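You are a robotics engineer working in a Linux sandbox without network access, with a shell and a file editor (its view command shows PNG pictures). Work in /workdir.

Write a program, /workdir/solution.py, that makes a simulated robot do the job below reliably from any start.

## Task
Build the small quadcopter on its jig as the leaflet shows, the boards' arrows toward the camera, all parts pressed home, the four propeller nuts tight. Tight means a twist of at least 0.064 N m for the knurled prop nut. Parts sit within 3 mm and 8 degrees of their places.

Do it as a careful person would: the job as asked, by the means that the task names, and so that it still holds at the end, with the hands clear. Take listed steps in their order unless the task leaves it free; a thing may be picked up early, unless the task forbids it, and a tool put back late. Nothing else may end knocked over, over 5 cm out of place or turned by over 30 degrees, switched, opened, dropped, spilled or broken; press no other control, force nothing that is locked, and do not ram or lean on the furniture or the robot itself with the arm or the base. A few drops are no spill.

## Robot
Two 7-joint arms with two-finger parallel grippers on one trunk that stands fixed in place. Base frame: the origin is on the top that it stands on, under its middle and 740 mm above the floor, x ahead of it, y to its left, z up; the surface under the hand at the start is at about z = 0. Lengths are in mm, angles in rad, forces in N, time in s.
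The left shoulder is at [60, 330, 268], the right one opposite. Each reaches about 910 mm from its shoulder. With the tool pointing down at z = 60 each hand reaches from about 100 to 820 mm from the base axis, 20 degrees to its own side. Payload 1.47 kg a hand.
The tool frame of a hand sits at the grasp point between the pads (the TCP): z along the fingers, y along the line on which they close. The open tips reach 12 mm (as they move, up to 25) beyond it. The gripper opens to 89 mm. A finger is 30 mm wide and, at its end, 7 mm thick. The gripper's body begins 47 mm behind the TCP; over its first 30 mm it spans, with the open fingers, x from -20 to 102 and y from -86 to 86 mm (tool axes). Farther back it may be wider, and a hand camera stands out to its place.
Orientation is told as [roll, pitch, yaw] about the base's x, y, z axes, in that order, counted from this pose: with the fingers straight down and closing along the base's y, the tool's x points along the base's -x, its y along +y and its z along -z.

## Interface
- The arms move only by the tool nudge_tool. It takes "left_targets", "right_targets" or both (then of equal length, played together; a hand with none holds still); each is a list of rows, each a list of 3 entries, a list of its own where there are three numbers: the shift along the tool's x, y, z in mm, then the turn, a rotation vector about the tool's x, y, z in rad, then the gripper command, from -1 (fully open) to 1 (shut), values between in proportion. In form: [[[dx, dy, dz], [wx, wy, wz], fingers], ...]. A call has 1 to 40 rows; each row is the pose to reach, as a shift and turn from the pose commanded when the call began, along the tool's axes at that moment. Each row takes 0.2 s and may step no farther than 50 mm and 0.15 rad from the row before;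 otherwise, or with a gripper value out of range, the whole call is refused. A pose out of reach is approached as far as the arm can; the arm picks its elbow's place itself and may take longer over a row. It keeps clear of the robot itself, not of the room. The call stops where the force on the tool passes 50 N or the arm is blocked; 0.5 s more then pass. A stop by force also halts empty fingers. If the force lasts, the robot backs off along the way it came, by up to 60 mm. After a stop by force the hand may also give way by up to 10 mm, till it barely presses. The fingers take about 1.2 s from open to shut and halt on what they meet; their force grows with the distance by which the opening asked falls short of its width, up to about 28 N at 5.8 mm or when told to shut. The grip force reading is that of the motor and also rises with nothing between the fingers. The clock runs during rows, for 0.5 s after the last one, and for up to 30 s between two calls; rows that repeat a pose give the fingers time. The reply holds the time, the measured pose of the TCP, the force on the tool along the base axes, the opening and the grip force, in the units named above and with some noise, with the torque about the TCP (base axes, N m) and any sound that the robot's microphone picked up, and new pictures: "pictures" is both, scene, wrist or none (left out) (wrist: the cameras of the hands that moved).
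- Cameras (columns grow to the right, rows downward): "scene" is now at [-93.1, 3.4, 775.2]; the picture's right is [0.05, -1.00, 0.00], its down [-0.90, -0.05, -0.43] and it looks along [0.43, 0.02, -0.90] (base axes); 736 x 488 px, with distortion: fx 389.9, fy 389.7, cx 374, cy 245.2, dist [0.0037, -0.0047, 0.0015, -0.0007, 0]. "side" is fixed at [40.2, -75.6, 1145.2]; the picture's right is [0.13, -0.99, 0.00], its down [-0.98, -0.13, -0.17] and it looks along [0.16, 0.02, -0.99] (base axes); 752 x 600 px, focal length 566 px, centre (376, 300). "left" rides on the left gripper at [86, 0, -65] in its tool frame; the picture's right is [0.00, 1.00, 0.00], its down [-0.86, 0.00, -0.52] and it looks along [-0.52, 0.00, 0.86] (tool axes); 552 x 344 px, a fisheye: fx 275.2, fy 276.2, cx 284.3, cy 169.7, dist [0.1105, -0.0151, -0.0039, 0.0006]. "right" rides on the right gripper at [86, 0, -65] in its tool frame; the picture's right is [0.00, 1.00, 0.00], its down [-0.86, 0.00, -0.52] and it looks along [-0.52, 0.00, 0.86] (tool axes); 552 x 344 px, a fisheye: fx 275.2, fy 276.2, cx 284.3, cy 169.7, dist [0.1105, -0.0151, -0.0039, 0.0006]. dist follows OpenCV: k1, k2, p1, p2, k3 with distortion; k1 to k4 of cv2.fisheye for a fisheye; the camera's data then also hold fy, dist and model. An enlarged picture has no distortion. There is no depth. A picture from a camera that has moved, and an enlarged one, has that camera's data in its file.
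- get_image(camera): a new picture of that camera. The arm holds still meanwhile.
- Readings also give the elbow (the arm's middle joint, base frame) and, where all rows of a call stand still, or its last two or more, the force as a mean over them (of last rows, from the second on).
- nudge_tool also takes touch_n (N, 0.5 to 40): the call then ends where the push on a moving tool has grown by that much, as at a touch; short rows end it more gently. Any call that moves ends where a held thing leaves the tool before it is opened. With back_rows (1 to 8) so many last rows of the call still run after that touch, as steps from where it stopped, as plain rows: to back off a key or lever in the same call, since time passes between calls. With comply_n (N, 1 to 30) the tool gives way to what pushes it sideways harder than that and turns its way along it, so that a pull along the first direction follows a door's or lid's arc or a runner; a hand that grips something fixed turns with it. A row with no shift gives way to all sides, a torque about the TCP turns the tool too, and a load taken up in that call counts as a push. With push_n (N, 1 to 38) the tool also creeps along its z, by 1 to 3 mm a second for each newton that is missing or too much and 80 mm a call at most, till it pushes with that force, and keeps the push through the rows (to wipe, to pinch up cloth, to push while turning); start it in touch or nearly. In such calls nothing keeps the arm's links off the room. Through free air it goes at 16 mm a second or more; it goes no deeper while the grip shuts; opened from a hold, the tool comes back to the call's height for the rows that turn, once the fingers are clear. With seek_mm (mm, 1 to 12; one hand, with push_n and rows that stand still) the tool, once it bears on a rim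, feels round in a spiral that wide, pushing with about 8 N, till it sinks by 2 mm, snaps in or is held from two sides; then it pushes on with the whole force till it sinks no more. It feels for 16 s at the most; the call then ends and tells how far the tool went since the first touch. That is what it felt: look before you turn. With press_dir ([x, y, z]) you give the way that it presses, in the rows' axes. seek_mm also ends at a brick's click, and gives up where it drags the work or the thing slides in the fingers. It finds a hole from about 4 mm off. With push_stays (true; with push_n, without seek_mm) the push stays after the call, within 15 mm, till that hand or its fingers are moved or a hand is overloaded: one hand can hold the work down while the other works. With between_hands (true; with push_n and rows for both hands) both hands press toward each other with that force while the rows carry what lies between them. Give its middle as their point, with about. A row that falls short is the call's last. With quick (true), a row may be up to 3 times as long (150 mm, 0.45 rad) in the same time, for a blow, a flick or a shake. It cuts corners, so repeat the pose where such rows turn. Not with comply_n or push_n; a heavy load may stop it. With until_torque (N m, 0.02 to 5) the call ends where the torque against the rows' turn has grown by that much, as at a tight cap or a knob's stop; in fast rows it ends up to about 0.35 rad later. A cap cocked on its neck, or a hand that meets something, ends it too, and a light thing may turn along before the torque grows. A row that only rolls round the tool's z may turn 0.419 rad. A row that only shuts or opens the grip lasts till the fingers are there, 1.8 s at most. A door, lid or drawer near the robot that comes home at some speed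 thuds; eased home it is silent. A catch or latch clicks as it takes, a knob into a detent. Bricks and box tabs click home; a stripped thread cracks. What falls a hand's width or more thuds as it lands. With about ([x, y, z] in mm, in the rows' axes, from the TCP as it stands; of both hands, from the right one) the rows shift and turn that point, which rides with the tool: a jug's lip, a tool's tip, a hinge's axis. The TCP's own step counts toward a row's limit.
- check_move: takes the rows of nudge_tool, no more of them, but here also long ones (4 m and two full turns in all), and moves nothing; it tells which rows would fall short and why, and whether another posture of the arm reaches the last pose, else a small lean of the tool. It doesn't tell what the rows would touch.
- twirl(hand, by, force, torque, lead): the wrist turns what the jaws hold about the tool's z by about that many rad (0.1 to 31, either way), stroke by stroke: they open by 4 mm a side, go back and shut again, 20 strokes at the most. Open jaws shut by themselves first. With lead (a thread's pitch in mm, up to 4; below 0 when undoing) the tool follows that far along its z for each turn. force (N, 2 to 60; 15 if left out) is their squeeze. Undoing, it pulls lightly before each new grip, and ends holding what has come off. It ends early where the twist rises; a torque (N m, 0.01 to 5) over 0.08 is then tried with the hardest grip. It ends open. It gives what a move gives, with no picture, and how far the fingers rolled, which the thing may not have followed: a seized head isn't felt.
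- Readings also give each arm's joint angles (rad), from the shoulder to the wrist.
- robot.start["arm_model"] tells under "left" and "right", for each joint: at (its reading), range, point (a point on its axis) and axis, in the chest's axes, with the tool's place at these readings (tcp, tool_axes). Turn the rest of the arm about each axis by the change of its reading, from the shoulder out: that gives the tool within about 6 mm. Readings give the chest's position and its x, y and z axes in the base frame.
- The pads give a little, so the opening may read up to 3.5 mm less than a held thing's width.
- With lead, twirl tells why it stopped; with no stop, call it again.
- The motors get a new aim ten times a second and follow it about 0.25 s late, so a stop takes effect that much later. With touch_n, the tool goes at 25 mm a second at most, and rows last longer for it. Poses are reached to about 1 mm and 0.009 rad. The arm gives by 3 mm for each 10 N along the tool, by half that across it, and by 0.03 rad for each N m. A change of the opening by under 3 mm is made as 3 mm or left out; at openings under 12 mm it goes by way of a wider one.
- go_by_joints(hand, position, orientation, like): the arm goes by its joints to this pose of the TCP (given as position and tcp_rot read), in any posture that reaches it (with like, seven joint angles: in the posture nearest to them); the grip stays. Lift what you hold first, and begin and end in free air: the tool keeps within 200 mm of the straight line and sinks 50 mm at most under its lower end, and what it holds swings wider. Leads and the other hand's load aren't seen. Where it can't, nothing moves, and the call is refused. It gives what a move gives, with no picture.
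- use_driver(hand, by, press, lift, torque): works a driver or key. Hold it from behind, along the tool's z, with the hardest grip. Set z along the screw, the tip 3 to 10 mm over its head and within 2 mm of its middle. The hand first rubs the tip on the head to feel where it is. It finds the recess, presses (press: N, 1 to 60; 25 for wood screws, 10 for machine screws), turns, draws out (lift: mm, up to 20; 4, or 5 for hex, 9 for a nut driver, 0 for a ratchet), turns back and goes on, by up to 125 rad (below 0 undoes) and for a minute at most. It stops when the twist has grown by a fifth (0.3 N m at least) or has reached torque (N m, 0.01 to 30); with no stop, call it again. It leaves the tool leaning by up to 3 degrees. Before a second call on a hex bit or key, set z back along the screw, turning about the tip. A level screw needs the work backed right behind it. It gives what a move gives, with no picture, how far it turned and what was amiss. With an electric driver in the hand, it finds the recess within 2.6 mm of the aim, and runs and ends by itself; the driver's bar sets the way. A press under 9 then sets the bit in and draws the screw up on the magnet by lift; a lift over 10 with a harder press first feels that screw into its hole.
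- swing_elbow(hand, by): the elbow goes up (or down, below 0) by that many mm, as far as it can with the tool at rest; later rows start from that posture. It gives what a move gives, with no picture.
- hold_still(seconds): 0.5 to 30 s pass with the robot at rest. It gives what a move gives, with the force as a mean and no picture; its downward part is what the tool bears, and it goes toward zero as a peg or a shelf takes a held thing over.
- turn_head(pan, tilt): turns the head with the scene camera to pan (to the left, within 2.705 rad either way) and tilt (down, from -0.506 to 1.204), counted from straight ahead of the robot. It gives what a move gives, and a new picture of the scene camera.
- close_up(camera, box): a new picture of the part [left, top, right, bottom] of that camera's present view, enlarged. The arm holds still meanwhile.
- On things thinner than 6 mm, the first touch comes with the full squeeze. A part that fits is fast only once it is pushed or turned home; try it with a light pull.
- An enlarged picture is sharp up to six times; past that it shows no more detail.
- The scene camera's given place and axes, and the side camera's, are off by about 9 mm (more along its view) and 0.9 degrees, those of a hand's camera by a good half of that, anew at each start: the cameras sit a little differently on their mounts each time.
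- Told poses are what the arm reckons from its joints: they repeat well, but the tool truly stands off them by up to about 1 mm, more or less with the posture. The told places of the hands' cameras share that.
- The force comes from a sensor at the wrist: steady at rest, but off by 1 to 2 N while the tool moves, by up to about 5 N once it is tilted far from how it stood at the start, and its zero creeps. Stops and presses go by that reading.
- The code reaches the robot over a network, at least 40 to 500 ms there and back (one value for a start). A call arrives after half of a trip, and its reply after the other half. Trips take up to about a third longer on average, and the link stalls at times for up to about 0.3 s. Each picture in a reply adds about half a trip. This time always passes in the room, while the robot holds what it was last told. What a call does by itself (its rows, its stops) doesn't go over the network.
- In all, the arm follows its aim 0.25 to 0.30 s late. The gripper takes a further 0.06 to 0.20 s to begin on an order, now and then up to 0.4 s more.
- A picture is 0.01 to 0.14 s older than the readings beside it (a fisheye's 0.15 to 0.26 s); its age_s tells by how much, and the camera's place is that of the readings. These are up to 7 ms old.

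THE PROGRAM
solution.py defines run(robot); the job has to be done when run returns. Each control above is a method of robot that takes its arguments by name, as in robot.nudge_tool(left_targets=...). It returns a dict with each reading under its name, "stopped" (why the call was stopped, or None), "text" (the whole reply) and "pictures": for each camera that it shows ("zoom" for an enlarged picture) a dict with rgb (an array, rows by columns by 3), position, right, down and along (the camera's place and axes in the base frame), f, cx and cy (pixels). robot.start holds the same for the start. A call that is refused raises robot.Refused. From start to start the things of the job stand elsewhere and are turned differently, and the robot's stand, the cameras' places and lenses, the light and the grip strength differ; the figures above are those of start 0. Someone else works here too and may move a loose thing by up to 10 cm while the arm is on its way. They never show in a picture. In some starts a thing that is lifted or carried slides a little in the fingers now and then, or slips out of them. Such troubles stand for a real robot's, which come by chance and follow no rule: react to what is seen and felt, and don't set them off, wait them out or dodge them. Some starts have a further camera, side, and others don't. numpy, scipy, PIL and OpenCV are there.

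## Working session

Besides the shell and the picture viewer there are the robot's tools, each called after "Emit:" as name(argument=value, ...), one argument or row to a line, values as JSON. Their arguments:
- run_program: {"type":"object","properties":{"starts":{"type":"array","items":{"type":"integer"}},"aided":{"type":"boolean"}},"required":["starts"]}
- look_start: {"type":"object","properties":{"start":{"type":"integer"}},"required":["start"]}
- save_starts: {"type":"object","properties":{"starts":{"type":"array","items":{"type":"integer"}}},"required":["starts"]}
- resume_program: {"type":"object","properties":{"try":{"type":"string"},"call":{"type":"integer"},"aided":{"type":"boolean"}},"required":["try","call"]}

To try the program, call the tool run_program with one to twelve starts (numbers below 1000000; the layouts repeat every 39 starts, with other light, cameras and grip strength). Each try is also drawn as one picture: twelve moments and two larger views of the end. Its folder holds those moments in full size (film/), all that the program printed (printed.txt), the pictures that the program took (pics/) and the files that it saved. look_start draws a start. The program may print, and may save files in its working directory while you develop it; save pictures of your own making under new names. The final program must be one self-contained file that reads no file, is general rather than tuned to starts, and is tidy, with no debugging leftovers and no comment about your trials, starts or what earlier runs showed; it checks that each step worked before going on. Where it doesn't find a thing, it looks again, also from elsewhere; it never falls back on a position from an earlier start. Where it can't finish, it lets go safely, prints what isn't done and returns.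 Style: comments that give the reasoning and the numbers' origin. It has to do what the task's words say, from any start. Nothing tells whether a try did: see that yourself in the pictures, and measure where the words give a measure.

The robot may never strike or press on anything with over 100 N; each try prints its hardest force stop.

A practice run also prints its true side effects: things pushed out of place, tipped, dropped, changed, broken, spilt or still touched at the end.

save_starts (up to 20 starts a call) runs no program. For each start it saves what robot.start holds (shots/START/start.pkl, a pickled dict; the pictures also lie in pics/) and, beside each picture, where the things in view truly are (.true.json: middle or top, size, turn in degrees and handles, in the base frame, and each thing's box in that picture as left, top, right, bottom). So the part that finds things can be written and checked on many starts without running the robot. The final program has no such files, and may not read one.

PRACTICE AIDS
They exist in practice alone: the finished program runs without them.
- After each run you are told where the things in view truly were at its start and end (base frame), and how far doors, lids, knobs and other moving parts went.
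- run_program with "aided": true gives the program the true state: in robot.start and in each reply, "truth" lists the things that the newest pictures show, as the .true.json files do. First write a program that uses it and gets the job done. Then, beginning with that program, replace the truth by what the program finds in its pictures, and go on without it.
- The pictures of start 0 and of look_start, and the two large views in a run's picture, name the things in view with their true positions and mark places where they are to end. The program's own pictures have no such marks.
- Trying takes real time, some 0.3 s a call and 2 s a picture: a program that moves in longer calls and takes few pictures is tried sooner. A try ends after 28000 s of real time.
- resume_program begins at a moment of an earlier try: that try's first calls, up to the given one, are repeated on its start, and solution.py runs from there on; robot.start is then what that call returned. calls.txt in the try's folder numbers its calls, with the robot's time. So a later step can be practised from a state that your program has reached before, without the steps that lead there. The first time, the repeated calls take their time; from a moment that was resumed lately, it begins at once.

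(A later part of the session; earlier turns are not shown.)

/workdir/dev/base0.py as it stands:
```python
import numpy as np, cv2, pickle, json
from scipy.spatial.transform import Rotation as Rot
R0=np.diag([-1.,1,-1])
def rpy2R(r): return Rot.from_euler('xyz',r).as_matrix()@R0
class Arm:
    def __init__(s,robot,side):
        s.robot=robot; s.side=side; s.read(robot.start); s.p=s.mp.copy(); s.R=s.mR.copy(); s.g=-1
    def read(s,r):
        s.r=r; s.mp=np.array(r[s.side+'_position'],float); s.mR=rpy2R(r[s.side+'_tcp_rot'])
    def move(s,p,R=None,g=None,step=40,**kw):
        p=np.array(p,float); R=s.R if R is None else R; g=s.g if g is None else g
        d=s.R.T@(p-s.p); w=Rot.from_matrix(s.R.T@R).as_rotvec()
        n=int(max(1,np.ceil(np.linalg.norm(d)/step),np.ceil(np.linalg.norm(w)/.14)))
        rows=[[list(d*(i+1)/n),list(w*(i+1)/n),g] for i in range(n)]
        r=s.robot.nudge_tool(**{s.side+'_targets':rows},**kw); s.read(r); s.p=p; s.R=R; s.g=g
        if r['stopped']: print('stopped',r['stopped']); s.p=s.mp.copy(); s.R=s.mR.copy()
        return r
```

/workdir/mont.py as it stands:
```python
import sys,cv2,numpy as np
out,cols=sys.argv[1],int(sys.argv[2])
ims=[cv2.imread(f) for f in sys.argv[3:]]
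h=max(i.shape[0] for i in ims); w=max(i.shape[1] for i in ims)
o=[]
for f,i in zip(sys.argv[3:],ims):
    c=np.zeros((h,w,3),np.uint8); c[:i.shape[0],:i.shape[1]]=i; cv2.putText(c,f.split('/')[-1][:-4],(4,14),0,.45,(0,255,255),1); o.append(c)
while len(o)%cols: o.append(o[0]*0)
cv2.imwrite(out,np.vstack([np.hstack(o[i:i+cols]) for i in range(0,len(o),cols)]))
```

View /workdir/v/a.png

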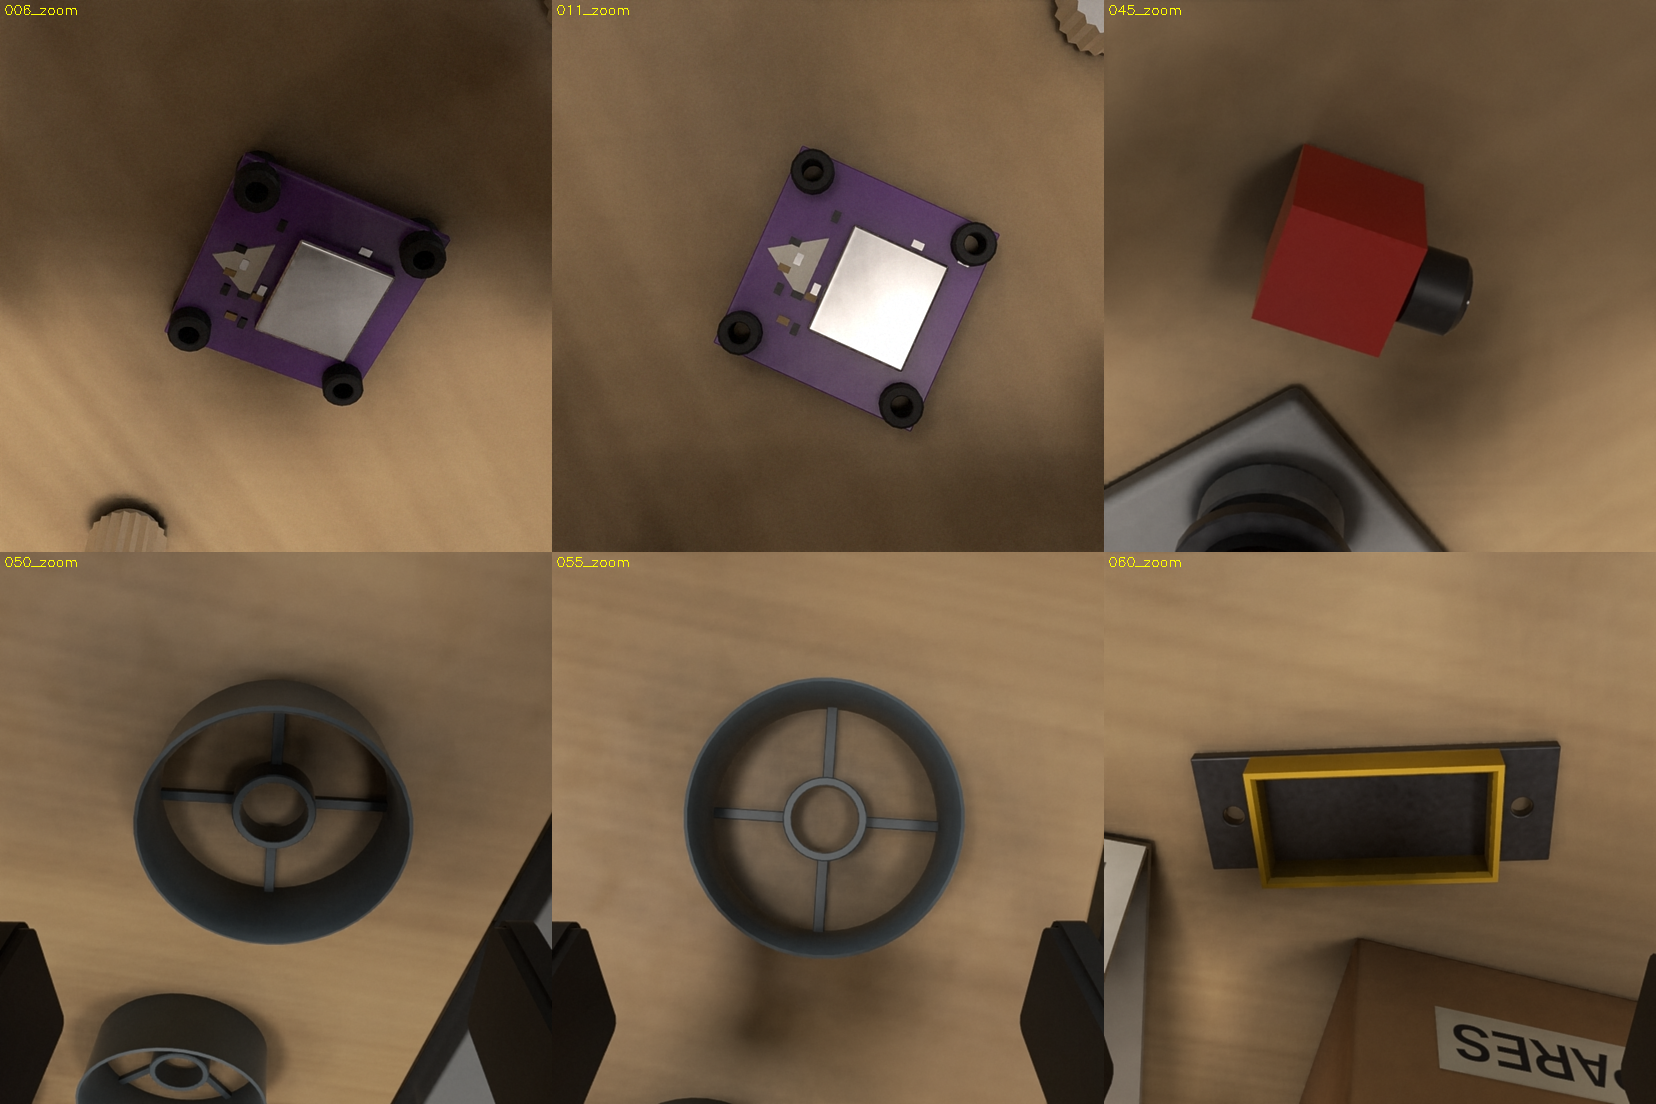

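```bash
cd /workdir; cat dev/base0.py > solution.py; cat >> solution.py <<'E'
import time,os
def Rz(a): return Rot.from_euler('z',a).as_matrix()
def chk(A,poses):
    rows=[[list(A.R.T@(np.array(p)-A.p)),list(Rot.from_matrix(A.R.T@R).as_rotvec()),-1] for p,R in poses]
    t=time.time()
    try:
        r=A.robot.check_move(**{A.side+'_targets':rows})
    except A.robot.Refused as e:
        print('REF',e); return
    print(A.side,[(p,np.round(Rot.from_matrix(R@R0).as_euler('xyz'),2).tolist()) for p,R in poses],round(time.time()-t,2)); print('   ',{k:v for k,v in r.items()})
def run(robot):
    print(os.getcwd(),os.cpu_count(),[a for a in dir(robot) if a[0]!='_'])
    L=Arm(robot,'left'); Rr=Arm(robot,'right')
    r=L.move([300,450,330])
    for yaw in (0,1.5,3,-1.5):
        chk(Rr,[([64,-219,150],Rz(yaw)@R0),([64,-219,20],Rz(yaw)@R0)])
    for yaw in (0,1.5,3,-1.5):
        chk(Rr,[([58,-86,150],Rz(yaw)@R0),([58,-86,20],Rz(yaw)@R0)])
    r=Rr.move([330,-450,330])
    for yaw in (0,1.5,3,-1.5):
        chk(L,[([300,0,150],Rz(yaw)@R0),([64,-219,150],Rz(yaw)@R0),([64,-219,20],Rz(yaw)@R0)])
    r=robot.go_by_joints(hand='right',position=[300,-200,200],orientation=[0,0,3.0]); print(r['text'])
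    r=robot.go_by_joints(hand='right',position=[300,-200,200],orientation=[0,0,-2.0]); print(r['text'])
E
```

```text
(no output)
```

Emit:
run_program(
  starts=[0],
)

```text
start 0: the program ran to its end; ended at 15 s after 16 calls; force stops 0; side effects: none; picture: runs/005_start0/film.png
truly, at the start (base frame, mm): speed control board middle [58.0, -86.0, 5.0], turned -132.0 degrees; flight control board middle [64.0, -219.0, 5.0], turned 56.0 degrees; video board middle [180.0, -185.0, 5.0], turned 27.0 degrees; orange propeller middle [368.0, -204.0, 20.0], turned 7.0 degrees; teal propeller middle [381.0, -303.0, 20.0], turned 7.0 degrees; orange propeller middle [387.0, -353.0, 20.0], turned 7.0 degrees; teal propeller middle [374.0, -254.0, 20.0], turned 7.0 degrees; camera middle [274.0, 144.0, 11.0], turned 113.0 degrees; receiver middle [205.0, -15.0, 6.0], turned -14.0 degrees; battery deck middle [573.0, 241.0, 7.0], turned 2.0 degrees; small battery middle [391.0, -121.0, 12.0], turned 172.0 degrees; antenna middle [417.0, -432.0, 12.0], turned -65.0 degrees; propeller guard middle [174.0, 170.0, 15.0], turned -81.0 degrees; knurled prop nut middle [197.0, 43.0, 7.0], turned -115.0 degrees; propeller guard middle [288.0, 374.0, 15.0], turned 131.0 degrees; knurled prop nut middle [273.0, -215.0, 7.0], turned -170.0 degrees
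truly, at the end (base frame, mm): speed control board middle [58.0, -86.0, 5.0], turned -132.0 degrees; flight control board middle [64.0, -219.0, 5.0], turned 56.0 degrees; video board middle [180.0, -185.0, 5.0], turned 27.0 degrees; orange propeller middle [368.0, -204.0, 20.0], turned 7.0 degrees; teal propeller middle [381.0, -303.0, 20.0], turned 7.0 degrees; orange propeller middle [387.0, -353.0, 20.0], turned 7.0 degrees; teal propeller middle [374.0, -254.0, 20.0], turned 7.0 degrees; camera middle [274.0, 144.0, 11.0], turned 113.0 degrees; receiver middle [205.0, -15.0, 6.0], turned -14.0 degrees; battery deck middle [573.0, 241.0, 7.0], turned 2.0 degrees; small battery middle [391.0, -121.0, 12.0], turned 172.0 degrees; antenna middle [417.0, -432.0, 12.0], turned -65.0 degrees; propeller guard middle [174.0, 170.0, 15.0], turned -81.0 degrees; knurled prop nut middle [197.0, 43.0, 7.0], turned -115.0 degrees; propeller guard middle [288.0, 374.0, 15.0], turned 131.0 degrees; knurled prop nut middle [273.0, -215.0, 7.0], turned -170.0 degrees
': None, 'text': 'left hand would fall short: row 2, 3 (row 2: the arm would meet the other arm; short by 50.0 mm and 0.0 rad; no clear posture reaches the last pose from here)', 'left hand would fall short': 'row 2, 3 (row 2: the arm would meet the other arm; short by 50.0 mm and 0.0 rad; no clear posture reaches the last pose from here)', 'pictures': {}}
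left [([300, 0, 150], [0.0, 0.0, -1.5]), ([64, -219, 150], [0.0, 0.0, -1.5]), ([64, -219, 20], [0.0, 0.0, -1.5])] 1.83
    {'stopped': None, 'text': 'left hand would fall short: row 2, 3 (row 2: joint 1 at its end (1 is at the shoulder); short by 154.0 mm and 0.0 rad; no clear posture reaches the last pose from here; it does with the tool turned by [-0.175, -0.192, 0.0] rad about the base axes)', 'left hand would fall short': 'row 2, 3 (row 2: joint 1 at its end (1 is at the shoulder); short by 154.0 mm and 0.0 rad; no clear posture reaches the last pose from here; it does with the tool turned by [-0.175, -0.192, 0.0] rad about the base axes)', 'pictures': {}}
time_s: 12.9
left_position: [300.4, 449.9, 329.7]
left_tcp_rot: [0.0, 0.0, 0.002]
left_ft_force: [0.1, 0.0, 0.1]
left_wrist_torque: [0.01, 0.01, 0.0]
left_grip_width: 88.9
left_gripper_force: 0.1
left_joint angles: [0.771, -1.1, -0.654, 2.306, -0.588, 1.792, -2.85]
left_elbow: [-91.1, 521.8, 438.1]
right_position: [299.8, -200.2, 199.5]
right_tcp_rot: [0.002, 0.001, 2.998]
right_ft_force: [0.0, -0.2, 0.4]
right_wrist_torque: [0.03, -0.01, 0.0]
right_grip_width: 88.9
right_gripper_force: 0.0
right_joint angles: [-0.527, -1.058, 0.827, 2.656, 0.707, 1.41, -0.028]
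right_elbow: [-126.0, -177.0, 443.0]
chest position: [0.0, -0.0, 268.0]
chest axes: [[1.0, 0.0, 0.0], [0.0, 1.0, 0.0], [0.0, 0.0, 1.0]]
head pan, tilt: [0.052, 1.122]
time_s: 14.8
left_position: [300.4, 449.8, 329.7]
left_tcp_rot: [0.0, 0.0, 0.002]
left_ft_force: [0.1, -0.1, 0.1]
left_wrist_torque: [0.01, 0.01, 0.01]
left_grip_width: 88.9
left_gripper_force: 0.1
left_joint angles: [0.771, -1.1, -0.654, 2.306, -0.588, 1.792, -2.85]
left_elbow: [-91.1, 521.8, 438.1]
right_position: [299.6, -199.8, 200.2]
right_tcp_rot: [0.003, -0.002, -1.998]
right_ft_force: [0.6, -0.3, 0.3]
right_wrist_torque: [0.04, 0.09, 0.0]
right_grip_width: 88.9
right_gripper_force: 0.0
right_joint angles: [0.169, -0.719, 0.298, 2.707, 0.211, 1.138, -0.836]
right_elbow: [-95.1, -341.0, 521.8]
chest position: [0.0, -0.0, 268.0]
chest axes: [[1.0, 0.0, 0.0], [0.0, 1.0, 0.0], [0.0, 0.0, 1.0]]
head pan, tilt: [0.052, 1.122]
```

```bash
cd /workdir; cat $(ls -d runs/* | tail -1)/printed.txt | cut -c1-900
```

```text
/workdir/runs/005_start0 2 ['Refused', 'start']
right [([64, -219, 150], [0.0, 0.0, 0.0]), ([64, -219, 20], [0.0, 0.0, 0.0])] 1.38
    {'stopped': None, 'text': "right hand would fall short: row 1, 2 (row 1: the arm would meet the robot's body; short by 81.0 mm and 0.0 rad; no clear posture reaches the last pose from here)", 'right hand would fall short': "row 1, 2 (row 1: the arm would meet the robot's body; short by 81.0 mm and 0.0 rad; no clear posture reaches the last pose from here)", 'pictures': {}}
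right [([64, -219, 150], [0.0, 0.0, 1.5]), ([64, -219, 20], [0.0, 0.0, 1.5])] 1.48
    {'stopped': None, 'text': "right hand would fall short: row 1, 2 (row 1: the arm would meet the robot's body; short by 146.0 mm and 0.576 rad; no clear posture reaches the last pose from here)", 'right hand would fall short': "row 1, 2 (row 1: the arm would meet the robot's body; short by 146.0 mm and 0.576 rad; no clear posture reaches the last pose from here)", 'pictures': {}}
right [([64, -219, 150], [0.0, 0.0, 3.0]), ([64, -219, 20], [0.0, 0.0, 3.0])] 1.96
    {'stopped': None, 'text': 'right hand would fall short: row 1, 2 (row 1: joint 2, 7 at its end (1 is at the shoulder); short by 115.0 mm and 0.89 rad; no clear posture reaches the last pose from here)', 'right hand would fall short': 'row 1, 2 (row 1: joint 2, 7 at its end (1 is at the shoulder); short by 115.0 mm and 0.89 rad; no clear posture reaches the last pose from here)', 'pictures': {}}
right [([64, -219, 150], [0.0, 0.0, -1.5]), ([64, -219, 20], [0.0, 0.0, -1.5])] 1.52
    {'stopped': None, 'text': "right hand would fall short: row 1, 2 (row 1: the arm would meet the robot's body; short by 52.0 mm and 0.209 rad; no clear posture reaches the last pose from here; it does with the tool turned by [-0.175, -0.192, 0.0] rad about the base axes)", 'right hand would fall short': "row 1, 2 (row 1: the arm would meet the robot's body; short by 52.0 mm and 0.209 rad; no clear posture reaches the last pose from here; it does with the tool turned by [-0.175, -0.192, 0.0] rad about the base axes)", 'pictures': {}}
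right [([58, -86, 150], [0.0, 0.0, 0.0]), ([58, -86, 20], [0.0, 0.0, 0.0])] 1.86
    {'stopped': None, 'text': 'every row is in reach', 'every row is in reach': '', 'pictures': {}}
right [([58, -86, 150], [0.0, 0.0, 1.5]), ([58, -86, 20], [0.0, 0.0, 1.5])] 0.34
    {'stopped': None, 'text': 'every row is in reach', 'every row is in reach': '', 'pictures': {}}
right [([58, -86, 150], [0.0, 0.0, 3.0]), ([58, -86, 20], [0.0, 0.0, 3.0])] 1.38
    {'stopped': None, 'text': 'right hand would fall short: row 1, 2 (row 1: joint 2, 7 at its end (1 is at the shoulder); short by 67.0 mm and 0.506 rad; another posture of the arm reaches the last pose)', 'right hand would fall short': 'row 1, 2 (row 1: joint 2, 7 at its end (1 is at the shoulder); short by 67.0 mm and 0.506 rad; another posture of the arm reaches the last pose)', 'pictures': {}}
right [([58, -86, 150], [0.0, 0.0, -1.5]), ([58, -86, 20], [0.0, 0.0, -1.5])] 0.55
    {'stopped': None, 'text': 'every row is in reach', 'every row is in reach': '', 'pictures': {}}
left [([300, 0, 150], [0.0, 0.0, 0.0]), ([64, -219, 150], [0.0, 0.0, 0.0]), ([64, -219, 20], [0.0, 0.0, 0.0])] 2.85
    {'stopped': None, 'text': 'left hand would fall short: row 2, 3 (row 2: the arm would meet the other arm; short by 47.0 mm and 0.0 rad; no clear posture reaches the last pose from here)', 'left hand would fall short': 'row 2, 3 (row 2: the arm would meet the other arm; short by 47.0 mm and 0.0 rad; no clear posture reaches the last pose from here)', 'pictures': {}}
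left [([300, 0, 150], [0.0, 0.0, 1.5]), ([64, -219, 150], [0.0, 0.0, 1.5]), ([64, -219, 20], [0.0, 0.0, 1.5])] 1.34
    {'stopped': None, 'text': 'left hand would fall short: row 2, 3 (row 2: the arm would meet the other arm; short by 66.0 mm and 0.0 rad; no clear posture reaches the last pose from here)', 'left hand would fall short': 'row 2, 3 (row 2: the arm would meet the other arm; short by 66.0 mm and 0.0 rad; no clear posture reaches the last pose from here)', 'pictures': {}}
left [([300, 0, 150], [0.0, 0.0, 3.0]), ([64, -219, 150], [0.0, 0.0, 3.0]), ([64, -219, 20], [0.0, 0.0, 3.0])] 1.59
    {'stopped': None, 'text': 'left hand would fall short: row 2, 3 (row 2: the arm would meet the other arm; short by 50.0 mm and 0.0 rad; no clear posture reaches the last pose from here)', 'left hand would fall short': 'row 2, 3 (row 2: the arm would meet the other arm; short by 50.0 mm and 0.0 rad; no clear posture reaches the last pose from here)', 'pictures': {}}
left [([300, 0, 150], [0.0, 0.0, -1.5]), ([64, -219, 150], [0.0, 0.0, -1.5]), ([64, -219, 20], [0.0, 0.0, -1.5])] 1.83
    {'stopped': None, 'text': 'left hand would fall short: row 2, 3 (row 2: joint 1 at its end (1 is at the shoulder); short by 154.0 mm and 0.0 rad; no clear posture reaches the last pose from here; it does with the tool turned by [-0.175, -0.192, 0.0] rad about the base axes)', 'left hand would fall short': 'row 2, 3 (row 2: joint 1 at its end (1 is at the shoulder); short by 154.0 mm and 0.0 rad; no clear posture reaches the last pose from here; it does with the tool turned by [-0.175, -0.192, 0.0] rad about the base axes)', 'pictures': {}}
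time_s: 12.9
left_position: [300.4, 449.9, 329.7]
left_tcp_rot: [0.0, 0.0, 0.002]
left_ft_force: [0.1, 0.0, 0.1]
left_wrist_torque: [0.01, 0.01, 0.0]
left_grip_width: 88.9
left_gripper_force: 0.1
left_joint angles: [0.771, -1.1, -0.654, 2.306, -0.588, 1.792, -2.85]
left_elbow: [-91.1, 521.8, 438.1]
right_position: [299.8, -200.2, 199.5]
right_tcp_rot: [0.002, 0.001, 2.998]
right_ft_force: [0.0, -0.2, 0.4]
right_wrist_torque: [0.03, -0.01, 0.0]
right_grip_width: 88.9
right_gripper_force: 0.0
right_joint angles: [-0.527, -1.058, 0.827, 2.656, 0.707, 1.41, -0.028]
right_elbow: [-126.0, -177.0, 443.0]
chest position: [0.0, -0.0, 268.0]
chest axes: [[1.0, 0.0, 0.0], [0.0, 1.0, 0.0], [0.0, 0.0, 1.0]]
head pan, tilt: [0.052, 1.122]
time_s: 14.8
left_position: [300.4, 449.8, 329.7]
left_tcp_rot: [0.0, 0.0, 0.002]
left_ft_force: [0.1, -0.1, 0.1]
left_wrist_torque: [0.01, 0.01, 0.01]
left_grip_width: 88.9
left_gripper_force: 0.1
left_joint angles: [0.771, -1.1, -0.654, 2.306, -0.588, 1.792, -2.85]
left_elbow: [-91.1, 521.8, 438.1]
right_position: [299.6, -199.8, 200.2]
right_tcp_rot: [0.003, -0.002, -1.998]
right_ft_force: [0.6, -0.3, 0.3]
right_wrist_torque: [0.04, 0.09, 0.0]
right_grip_width: 88.9
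right_gripper_force: 0.0
right_joint angles: [0.169, -0.719, 0.298, 2.707, 0.211, 1.138, -0.836]
right_elbow: [-95.1, -341.0, 521.8]
chest position: [0.0, -0.0, 268.0]
chest axes: [[1.0, 0.0, 0.0], [0.0, 1.0, 0.0], [0.0, 0.0, 1.0]]
head pan, tilt: [0.052, 1.122]
```

```bash
cd /workdir; cat > dev/geo0.py <<'E'
import numpy as np, json, cv2
def load(f):
    p=json.load(open(f[:-4]+'.json')); 
    for k in ('position','right','down','along'): p[k]=np.array(p[k],float)
    p['rgb']=cv2.imread(f)[...,::-1].copy(); return p
def ray(p,u,v): 
    d=p['along']+p['right']*(u-p['cx'])/p['f']+p['down']*(v-p['cy'])/p.get('fy',p['f']); return d/np.linalg.norm(d)
def onz(p,u,v,z):
    d=ray(p,u,v); return p['position']+d*(z-p['position'][2])/d[2]
E
python3 - <<'E'
import sys; sys.path.insert(0,'dev')
from geo0 import *
p=load('runs/003_start0/pics/010_zoom.png')
P=[onz(p,u,v-972,32) for u,v in [(245,1050),(528,1117),(463,1350),(165,1275)]]
print(np.round(P,1),np.mean(P,0))
print(onz(p,402,1036-972,35),onz(p,308,1332-972,25), onz(p,655,1130-972,23))
E
cat dev/base0.py > solution.py; cat >> solution.py <<'E'
CAM=np.array([86.,0,-65])
def Rz(a): return Rot.from_euler('z',a).as_matrix()
def sync(A): A.p=A.mp.copy(); A.R=A.mR.copy()
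def look(A,P,yaw,tilt,dist,half,zmin=120):
    R=Rz(yaw)@rpy2R([0,tilt,0])
    al=R@np.array([-.517,0,.856]); c=np.array(P)-al*dist
    p=c-R@CAM
    sync(A)
    A.move([A.p[0],A.p[1],max(A.p[2],zmin)])
    A.move([p[0],p[1],max(p[2],zmin)],R); A.move(p,R)
    A.read(A.robot.hold_still(seconds=.5))
    h=half/dist*275
    r=A.robot.close_up(camera=A.side,box=[284-h,170-h,284+h,170+h])
    z=r['pictures']['zoom']; print(P,yaw,tilt,np.round(A.mp-p,1),A.r[A.side+'_joint angles'],list(r))
    LOG.append((A.side,A.mp,A.mR,z))
LOG=[]
def run(robot):
    L=Arm(robot,'left'); Rr=Arm(robot,'right')
    r=L.move([300,500,330])
    F=np.array([348,-3,25.])
    for yaw,tilt,d,h in [(0,0.54,220,95),(0,0,230,95),(0.9,0,230,95),(1.8,0,230,95),(2.6,0,230,95),(1.4,-0.35,250,90)]:
        look(Rr,F,yaw,tilt,d,h)
    ax=np.array([.97,-.25,0])
    for s in (-55,0,55):
        for yaw,tilt in [(1.32,0.54),(1.32,-0.1),(0.3,0)]:
            look(Rr,F+ax*s+[0,0,10],yaw,tilt,190,38)
    for yaw,tilt in [(1.32,0.54),(1.32,-0.3),(0.3,0)]:
        look(Rr,[280,-46,30],yaw,tilt,190,28)
    look(Rr,[64+5,-219,5],-1.5,0,330,30)
    look(Rr,[58,-86,5],-1.5,0,160,30)
    look(Rr,[205,-15,5],0.0,0,150,22)
    look(Rr,[205,-15,5],1.6,0,150,22)
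    look(Rr,[273,-215,5],0.8,0,150,22)
    look(Rr,[417,-432,12],0,0,150,45)
    look(Rr,[381,-303,20],0,0,150,45)
    look(Rr,[381,-303,20],1.5,-.3,170,45)
    pickle.dump(LOG,open('log.pkl','wb'))
    # small steps
    sync(Rr); Rr.move([Rr.p[0],Rr.p[1],120]); Rr.move([260,-290,120],R0); Rr.move([260,-290,50],R0)
    for d in [(0.3,0,0)]*4+[(-.3,0,0)]*4+[(0,.3,0)]*4+[(0,-.3,0)]*4:
        Rr.move(Rr.p+d); print(np.round(Rr.p,1),Rr.mp,Rr.r['right_tcp_rot'])
    for w in (89,70,50,38,25,15,0):
        g=1-2*w/89
        Rr.move([260,-290,35],g=g); r=Rr.move([260,-290,0],step=2,touch_n=2); print(w,Rr.mp,r['right_grip_width'],r['right_ft_force'],r['time_s'])
        Rr.move([260,-290,35])
E
```

```text
[[413.4  70.9  32. ]
 [384.7 -55.6  32. ]
 [269.6 -29.9  32. ]
 [298.2  96.4  32. ]] [341.46522961  20.46478864  32.        ]
[422.43696928   1.23935875  35.        ] [278.01986789  34.95128538  25.        ] [ 386.62103998 -112.51097068   23.        ]
```

Emit:
run_program(
  starts=[0],
)

```text
start 0: the program ran to its end; ended at 221 s after 171 calls; force stops 0; side effects: none; picture: runs/006_start0/film.png
truly, at the start (base frame, mm): speed control board middle [58.0, -86.0, 5.0], turned -132.0 degrees; flight control board middle [64.0, -219.0, 5.0], turned 56.0 degrees; video board middle [180.0, -185.0, 5.0], turned 27.0 degrees; orange propeller middle [368.0, -204.0, 20.0], turned 7.0 degrees; teal propeller middle [381.0, -303.0, 20.0], turned 7.0 degrees; orange propeller middle [387.0, -353.0, 20.0], turned 7.0 degrees; teal propeller middle [374.0, -254.0, 20.0], turned 7.0 degrees; camera middle [274.0, 144.0, 11.0], turned 113.0 degrees; receiver middle [205.0, -15.0, 6.0], turned -14.0 degrees; battery deck middle [573.0, 241.0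, 7.0], turned 2.0 degrees; small battery middle [391.0, -121.0, 12.0], turned 172.0 degrees; antenna middle [417.0, -432.0, 12.0], turned -65.0 degrees; propeller guard middle [174.0, 170.0, 15.0], turned -81.0 degrees; knurled prop nut middle [197.0, 43.0, 7.0], turned -115.0 degrees; propeller guard middle [288.0, 374.0, 15.0], turned 131.0 degrees; knurled prop nut middle [273.0, -215.0, 7.0], turned -170.0 degrees
truly, at the end (base frame, mm): speed control board middle [58.0, -86.0, 5.0], turned -132.0 degrees; flight control board middle [64.0, -219.0, 5.0], turned 56.0 degrees; video board middle [180.0, -185.0, 5.0], turned 27.0 degrees; orange propeller middle [368.0, -204.0, 20.0], turned 7.0 degrees; teal propeller middle [381.0, -303.0, 20.0], turned 7.0 degrees; orange propeller middle [387.0, -353.0, 20.0], turned 7.0 degrees; teal propeller middle [374.0, -254.0, 20.0], turned 7.0 degrees; camera middle [274.0, 144.0, 11.0], turned 113.0 degrees; receiver middle [205.0, -15.0, 6.0], turned -14.0 degrees; battery deck middle [573.0, 241.0, 7.0], turned 2.0 degrees; small battery middle [391.0, -121.0, 12.0], turned 172.0 degrees; antenna middle [417.0, -432.0, 12.0], turned -65.0 degrees; propeller guard middle [174.0, 170.0, 15.0], turned -81.0 degrees; knurled prop nut middle [197.0, 43.0, 7.0], turned -115.0 degrees; propeller guard middle [288.0, 374.0, 15.0], turned 131.0 degrees; knurled prop nut middle [273.0, -215.0, 7.0], turned -170.0 degrees
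 cx and cy of its own', 'pictures']
[205, -15, 5] 1.6 0 [ 0.5 -0.6  0.2] [-0.513, 0.977, 1.644, 2.553, -1.155, 1.121, -2.77] ['stopped', 'text', '6.79 times; it has an f, cx and cy of its own', 'pictures']
[273, -215, 5] 0.8 0 [0.2 0.9 0.3] [-1.517, 1.218, 1.847, 2.889, -1.222, 1.302, -2.571] ['stopped', 'text', '6.79 times; it has an f, cx and cy of its own', 'pictures']
[417, -432, 12] 0 0 [ 0.9  0.  -0.6] [-1.819, 1.25, 1.66, 2.442, -1.292, 1.382, -2.531] ['stopped', 'text', '3.21 times; it has an f, cx and cy of its own', 'pictures']
[381, -303, 20] 0 0 [-0.4 -0.1  0.1] [-1.649, 1.175, 1.751, 2.615, -1.213, 1.316, -2.187] ['stopped', 'text', '3.21 times; it has an f, cx and cy of its own', 'pictures']
stopped stopped in row 8 (right hand): the arm was blocked (forearm on something outside); the commanded pose is now the measured one
[381, -303, 20] 1.5 -0.3 [ 3.8  4.1 24.4] [-1.628, 2.044, 1.962, 2.632, -1.449, 1.997, -3.067] ['stopped', 'text', '3.67 times; it has an f, cx and cy of its own', 'pictures']
[ 260.3 -290.    50. ] [ 260.3 -289.3  117.1] [0.004, 0.002, -0.002]
[ 260.6 -290.    50. ] [ 260.3 -289.3  117.1] [0.004, 0.002, -0.002]
[ 260.9 -290.    50. ] [ 261.2 -289.1  117.1] [0.004, 0.002, -0.002]
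[ 261.2 -290.    50. ] [ 261.2 -289.2  117.1] [0.004, 0.002, -0.002]
[ 260.9 -290.    50. ] [ 261.2 -289.2  117.1] [0.004, 0.002, -0.002]
[ 260.6 -290.    50. ] [ 261.2 -289.2  117.1] [0.004, 0.002, -0.002]
[ 260.3 -290.    50. ] [ 260.3 -289.3  116.8] [0.004, 0.002, -0.002]
[ 260. -290.   50.] [ 260.4 -289.2  116.8] [0.004, 0.002, -0.002]
[ 260.  -289.7   50. ] [ 260.4 -289.2  116.8] [0.004, 0.002, -0.002]
[ 260.  -289.4   50. ] [ 260.4 -289.2  116.8] [0.004, 0.002, -0.002]
[ 260.  -289.1   50. ] [ 260.1 -288.2  117. ] [0.004, 0.002, -0.002]
[ 260.  -288.8   50. ] [ 260.1 -288.2  117. ] [0.004, 0.002, -0.002]
[ 260.  -289.1   50. ] [ 260.1 -288.2  117. ] [0.004, 0.002, -0.002]
[ 260.  -289.4   50. ] [ 260.1 -288.2  117. ] [0.004, 0.002, -0.002]
[ 260.  -289.7   50. ] [ 260.4 -289.2  117. ] [0.004, 0.002, -0.002]
[ 260. -290.   50.] [ 260.4 -289.2  117. ] [0.004, 0.002, -0.002]
89 [ 259.9 -289.3  107.6] 88.9 [0.4, -0.4, 0.3] 178.7
70 [ 260.1 -289.4  104.3] 70.0 [0.6, -0.2, 0.6] 186.4
50 [ 260.1 -289.   104.2] 50.0 [0.5, -0.2, 0.2] 193.1
38 [ 259.9 -288.9  105. ] 38.1 [0.4, -0.2, 0.6] 199.7
25 [ 259.7 -288.9  104.5] 24.8 [0.5, -0.3, 0.3] 206.4
15 [ 259.8 -289.1  104.4] 14.7 [0.0, -0.4, 0.3] 213.1
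0 [ 260.1 -289.2  105.1] 0.0 [0.5, -0.7, -0.5] 219.8
```

```bash
cd /workdir; cut -c1-120 runs/006_start0/printed.txt | head -27; P=runs/006_start0/pics; python3 mont.py v/a.png 3 $(ls $P/*zoom.png | sed -n '1,6p'); python3 mont.py v/b.png 3 $(ls $P/*zoom.png | sed -n '7,15p')
```

```text
[348.  -3.  25.] 0 0.54 [-0.4  0.1  0.3] [1.372, 0.595, -0.923, 1.723, 0.668, 1.613, -2.892] ['stopped', 'text', '2.12 t
[348.  -3.  25.] 0 0 [ 0.6 -0.3 -0.6] [2.084, -0.215, -1.152, 2.351, -0.248, 0.895, -2.047] ['stopped', 'text', '2.24 ti
[348.  -3.  25.] 0.9 0 [-0.4 -0.2 -0.1] [2.149, -0.41, -1.248, 2.375, -0.476, 0.963, -2.819] ['stopped', 'text', '2.24 t
[348.  -3.  25.] 1.8 0 [-4.2  1.2  0.9] [2.855, -2.019, -0.929, 2.218, -1.604, 2.334, -3.065] ['stopped', 'text', '2.24 
[348.  -3.  25.] 2.6 0 [-24.9 -13.8   0.9] [2.855, -2.019, -0.929, 2.218, -1.604, 2.334, -3.065] ['stopped', 'text', '2.
[348.  -3.  25.] 1.4 -0.35 [-0.3  0.2 -0.3] [2.162, -2.018, -1.162, 2.639, -1.513, 1.817, -2.96] ['stopped', 'text', '2.
[294.65  10.75  35.  ] 1.32 0.54 [  4.5 -22.4   3.9] [3.06, -1.119, -1.588, 1.834, -0.981, 1.815, -2.745] ['stopped', 't
[294.65  10.75  35.  ] 1.32 -0.1 [-0.3  0.5  0.6] [2.48, -1.264, -1.326, 2.436, -1.23, 1.4, -2.656] ['stopped', 'text', 
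[294.65  10.75  35.  ] 0.3 0 [-0.4 -0.3 -0.4] [2.601, -1.059, -1.389, 2.33, -1.08, 1.353, -1.66] ['stopped', 'text', '4.
[348.  -3.  35.] 1.32 0.54 [-0.2  0.1  0.4] [0.23, 0.806, 1.028, 1.574, -0.684, 1.721, -3.063] ['stopped', 'text', '4.93
[348.  -3.  35.] 1.32 -0.1 [ 0.  -0.2 -0.1] [-0.827, 0.761, 1.714, 2.398, -0.899, 0.99, -3.0] ['stopped', 'text', '4.93 
[348.  -3.  35.] 0.3 0 [0.3 0.1 0.3] [-0.684, 0.483, 1.613, 2.314, -0.611, 0.948, -2.117] ['stopped', 'text', '4.93 time
[401.35 -16.75  35.  ] 1.32 0.54 [ 0.3 -0.3 -0. ] [0.126, 1.019, 1.225, 1.438, -0.922, 1.89, -3.063] ['stopped', 'text',
[401.35 -16.75  35.  ] 1.32 -0.1 [-0.4  0.3 -0.3] [-0.775, 1.023, 1.674, 2.269, -1.094, 1.204, -3.004] ['stopped', 'text
[401.35 -16.75  35.  ] 0.3 0 [ 0.5 -0.   0.3] [-0.642, 0.787, 1.567, 2.185, -0.883, 1.147, -2.056] ['stopped', 'text', '
[280, -46, 30] 1.32 0.54 [-0.8  0.4  0.4] [-0.059, 0.93, 1.403, 1.892, -0.801, 1.761, -2.794] ['stopped', 'text', '6.75 
[280, -46, 30] 1.32 -0.3 [-0.  -0.2 -0.1] [-1.223, 1.297, 1.881, 2.827, -1.286, 1.117, -2.817] ['stopped', 'text', '6.75
[280, -46, 30] 0.3 0 [-0.1 -0.3 -0.3] [-0.859, 0.895, 1.873, 2.539, -0.941, 1.18, -1.782] ['stopped', 'text', '6.75 time
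[69, -219, 5] -1.5 0 [-0.   0.4 -0.4] [-1.18, 1.121, 2.84, 2.812, -0.272, 1.436, 0.225] ['stopped', 'text', '7.48 times;
[58, -86, 5] -1.5 0 [0.5 0.5 0.5] [-1.082, 0.625, 2.522, 3.0, -0.524, 0.744, 0.297] ['stopped', 'text', '5.26 times; it 
[205, -15, 5] 0.0 0 [-0.3  0.2  0.6] [-0.621, 0.592, 1.674, 2.609, -0.876, 0.812, -1.382] ['stopped', 'text', '6.79 time
[205, -15, 5] 1.6 0 [ 0.5 -0.6  0.2] [-0.513, 0.977, 1.644, 2.553, -1.155, 1.121, -2.77] ['stopped', 'text', '6.79 times
[273, -215, 5] 0.8 0 [0.2 0.9 0.3] [-1.517, 1.218, 1.847, 2.889, -1.222, 1.302, -2.571] ['stopped', 'text', '6.79 times;
[417, -432, 12] 0 0 [ 0.9  0.  -0.6] [-1.819, 1.25, 1.66, 2.442, -1.292, 1.382, -2.531] ['stopped', 'text', '3.21 times;
[381, -303, 20] 0 0 [-0.4 -0.1  0.1] [-1.649, 1.175, 1.751, 2.615, -1.213, 1.316, -2.187] ['stopped', 'text', '3.21 time
stopped stopped in row 8 (right hand): the arm was blocked (forearm on something outside); the commanded pose is now the
[381, -303, 20] 1.5 -0.3 [ 3.8  4.1 24.4] [-1.628, 2.044, 1.962, 2.632, -1.449, 1.997, -3.067] ['stopped', 'text', '3.67
```

View /workdir/v/a.png

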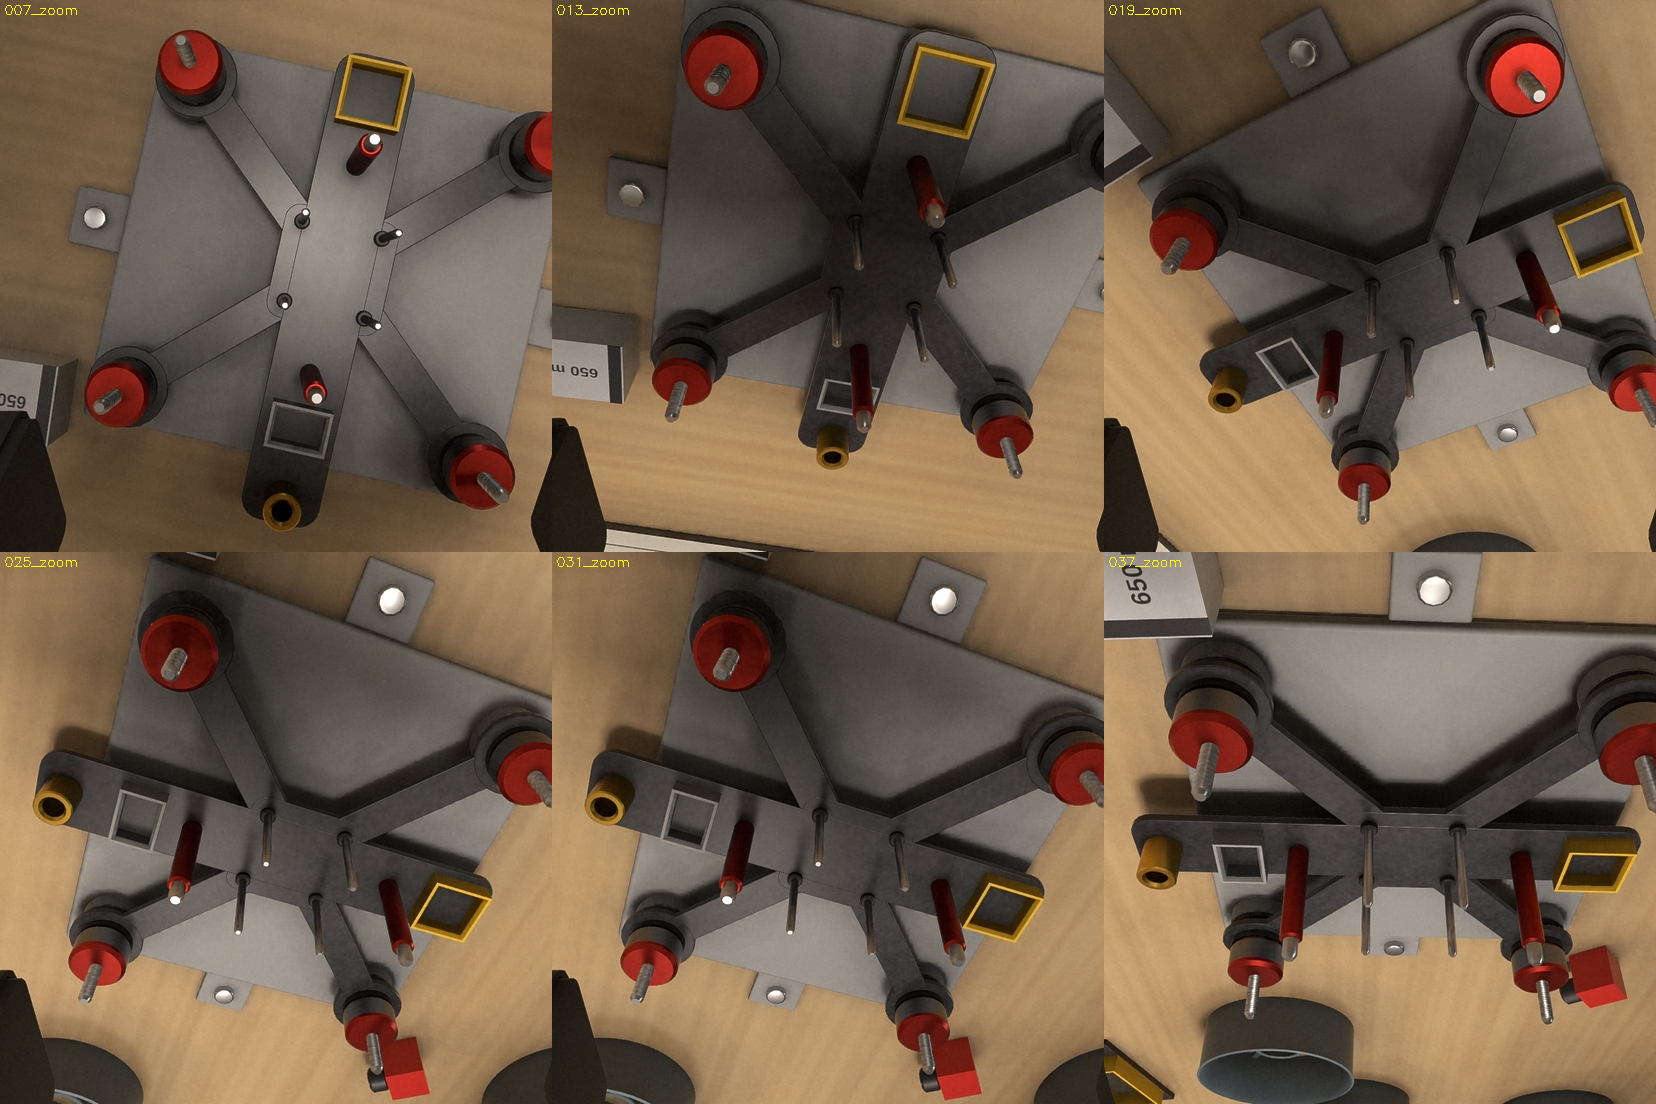

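View /workdir/v/b.png

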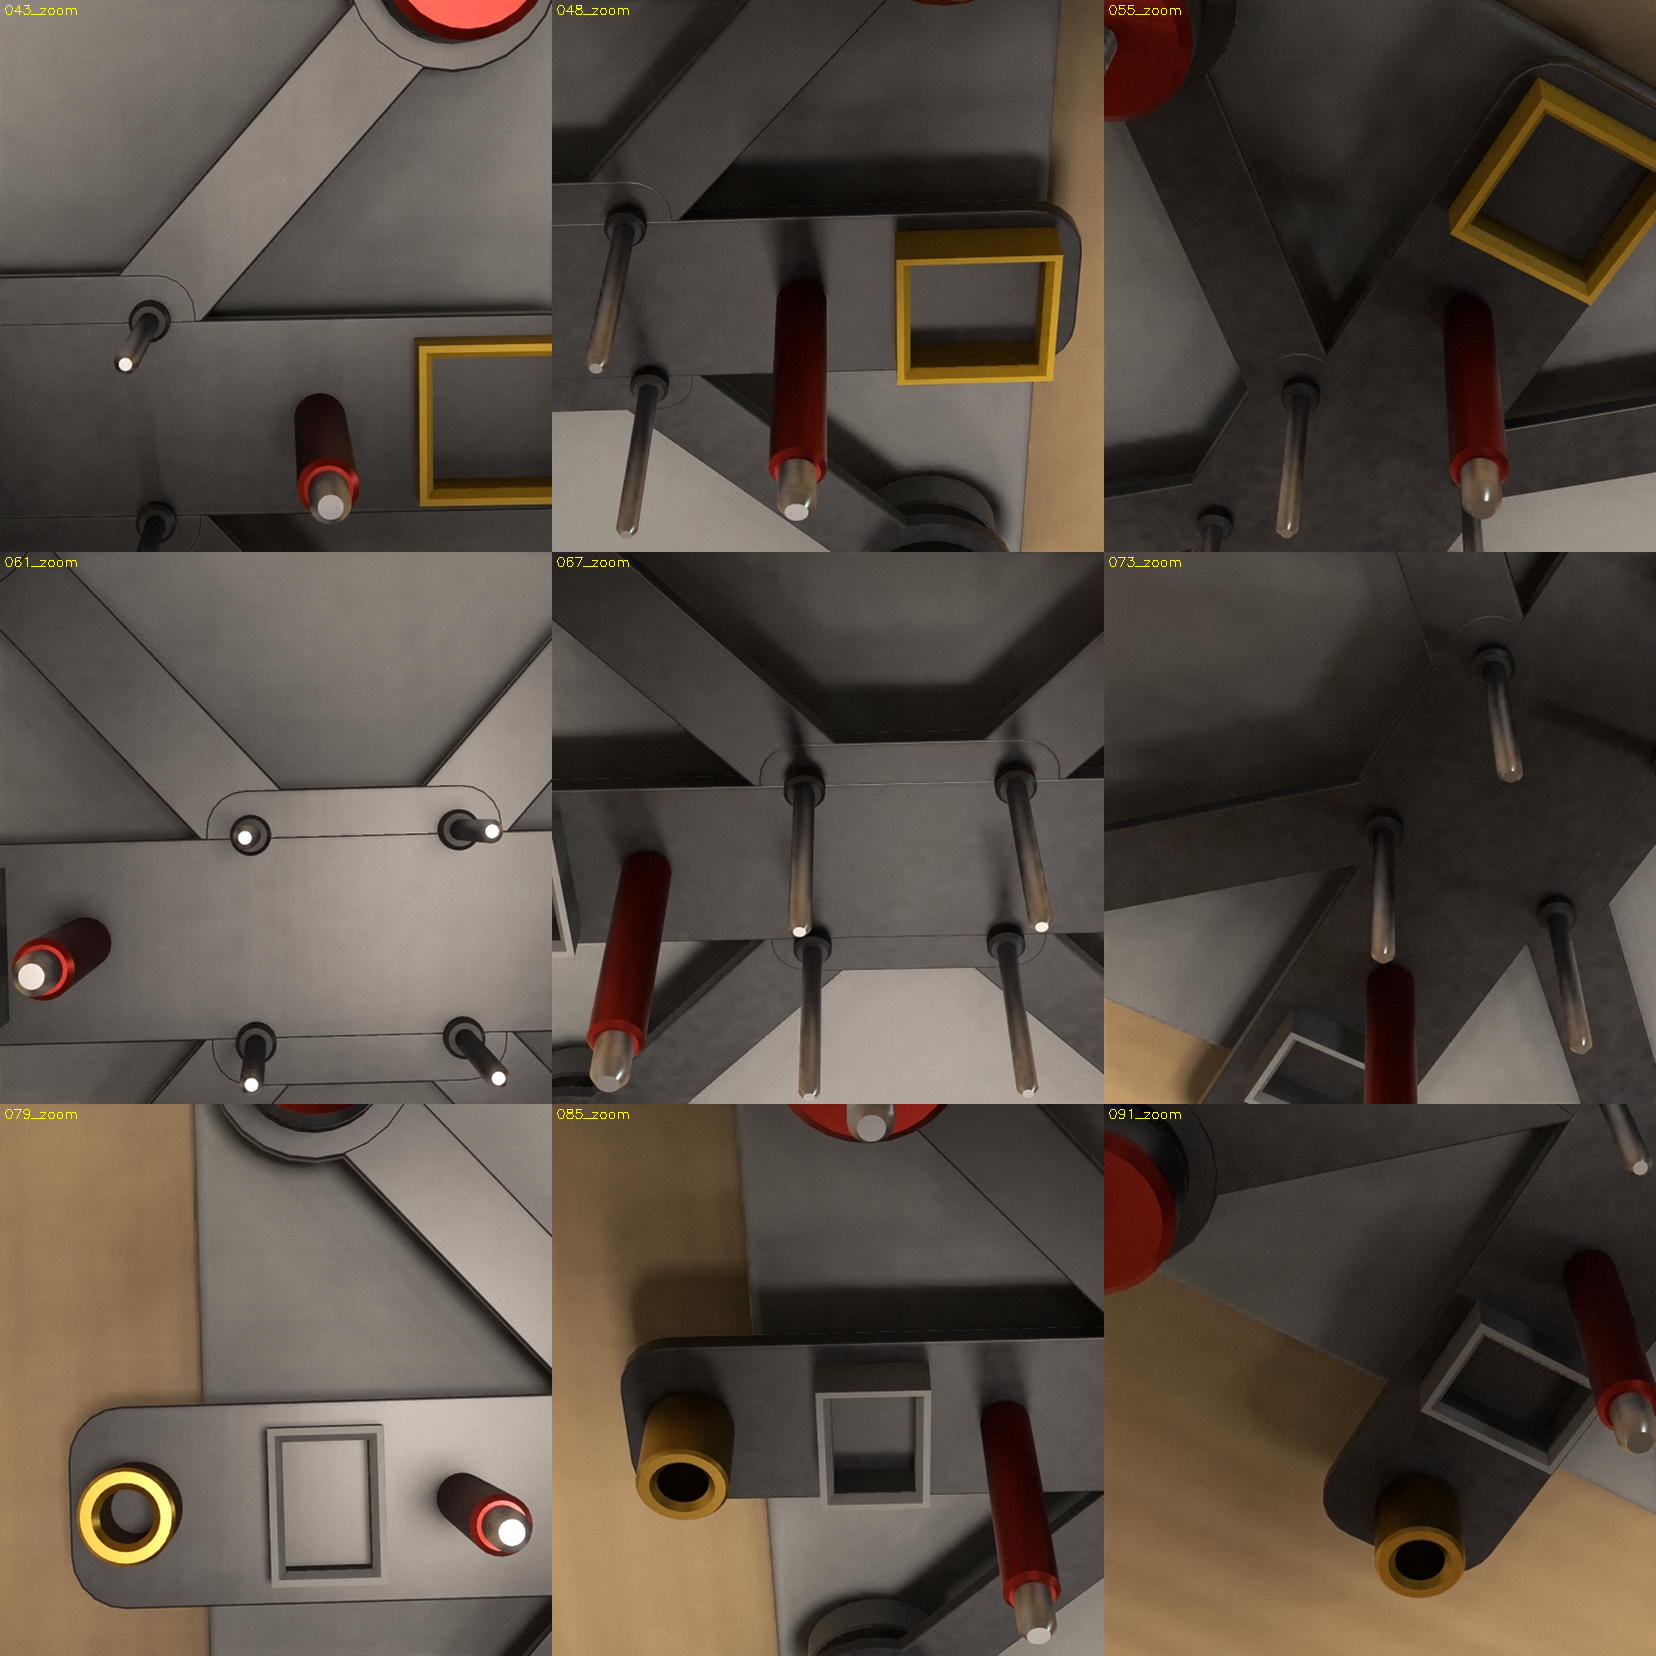

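```bash
cd /workdir; P=runs/006_start0/pics; python3 mont.py v/a.png 3 $(ls $P/*zoom.png | sed -n '17p;19,26p')
```

```text
(no output)
```

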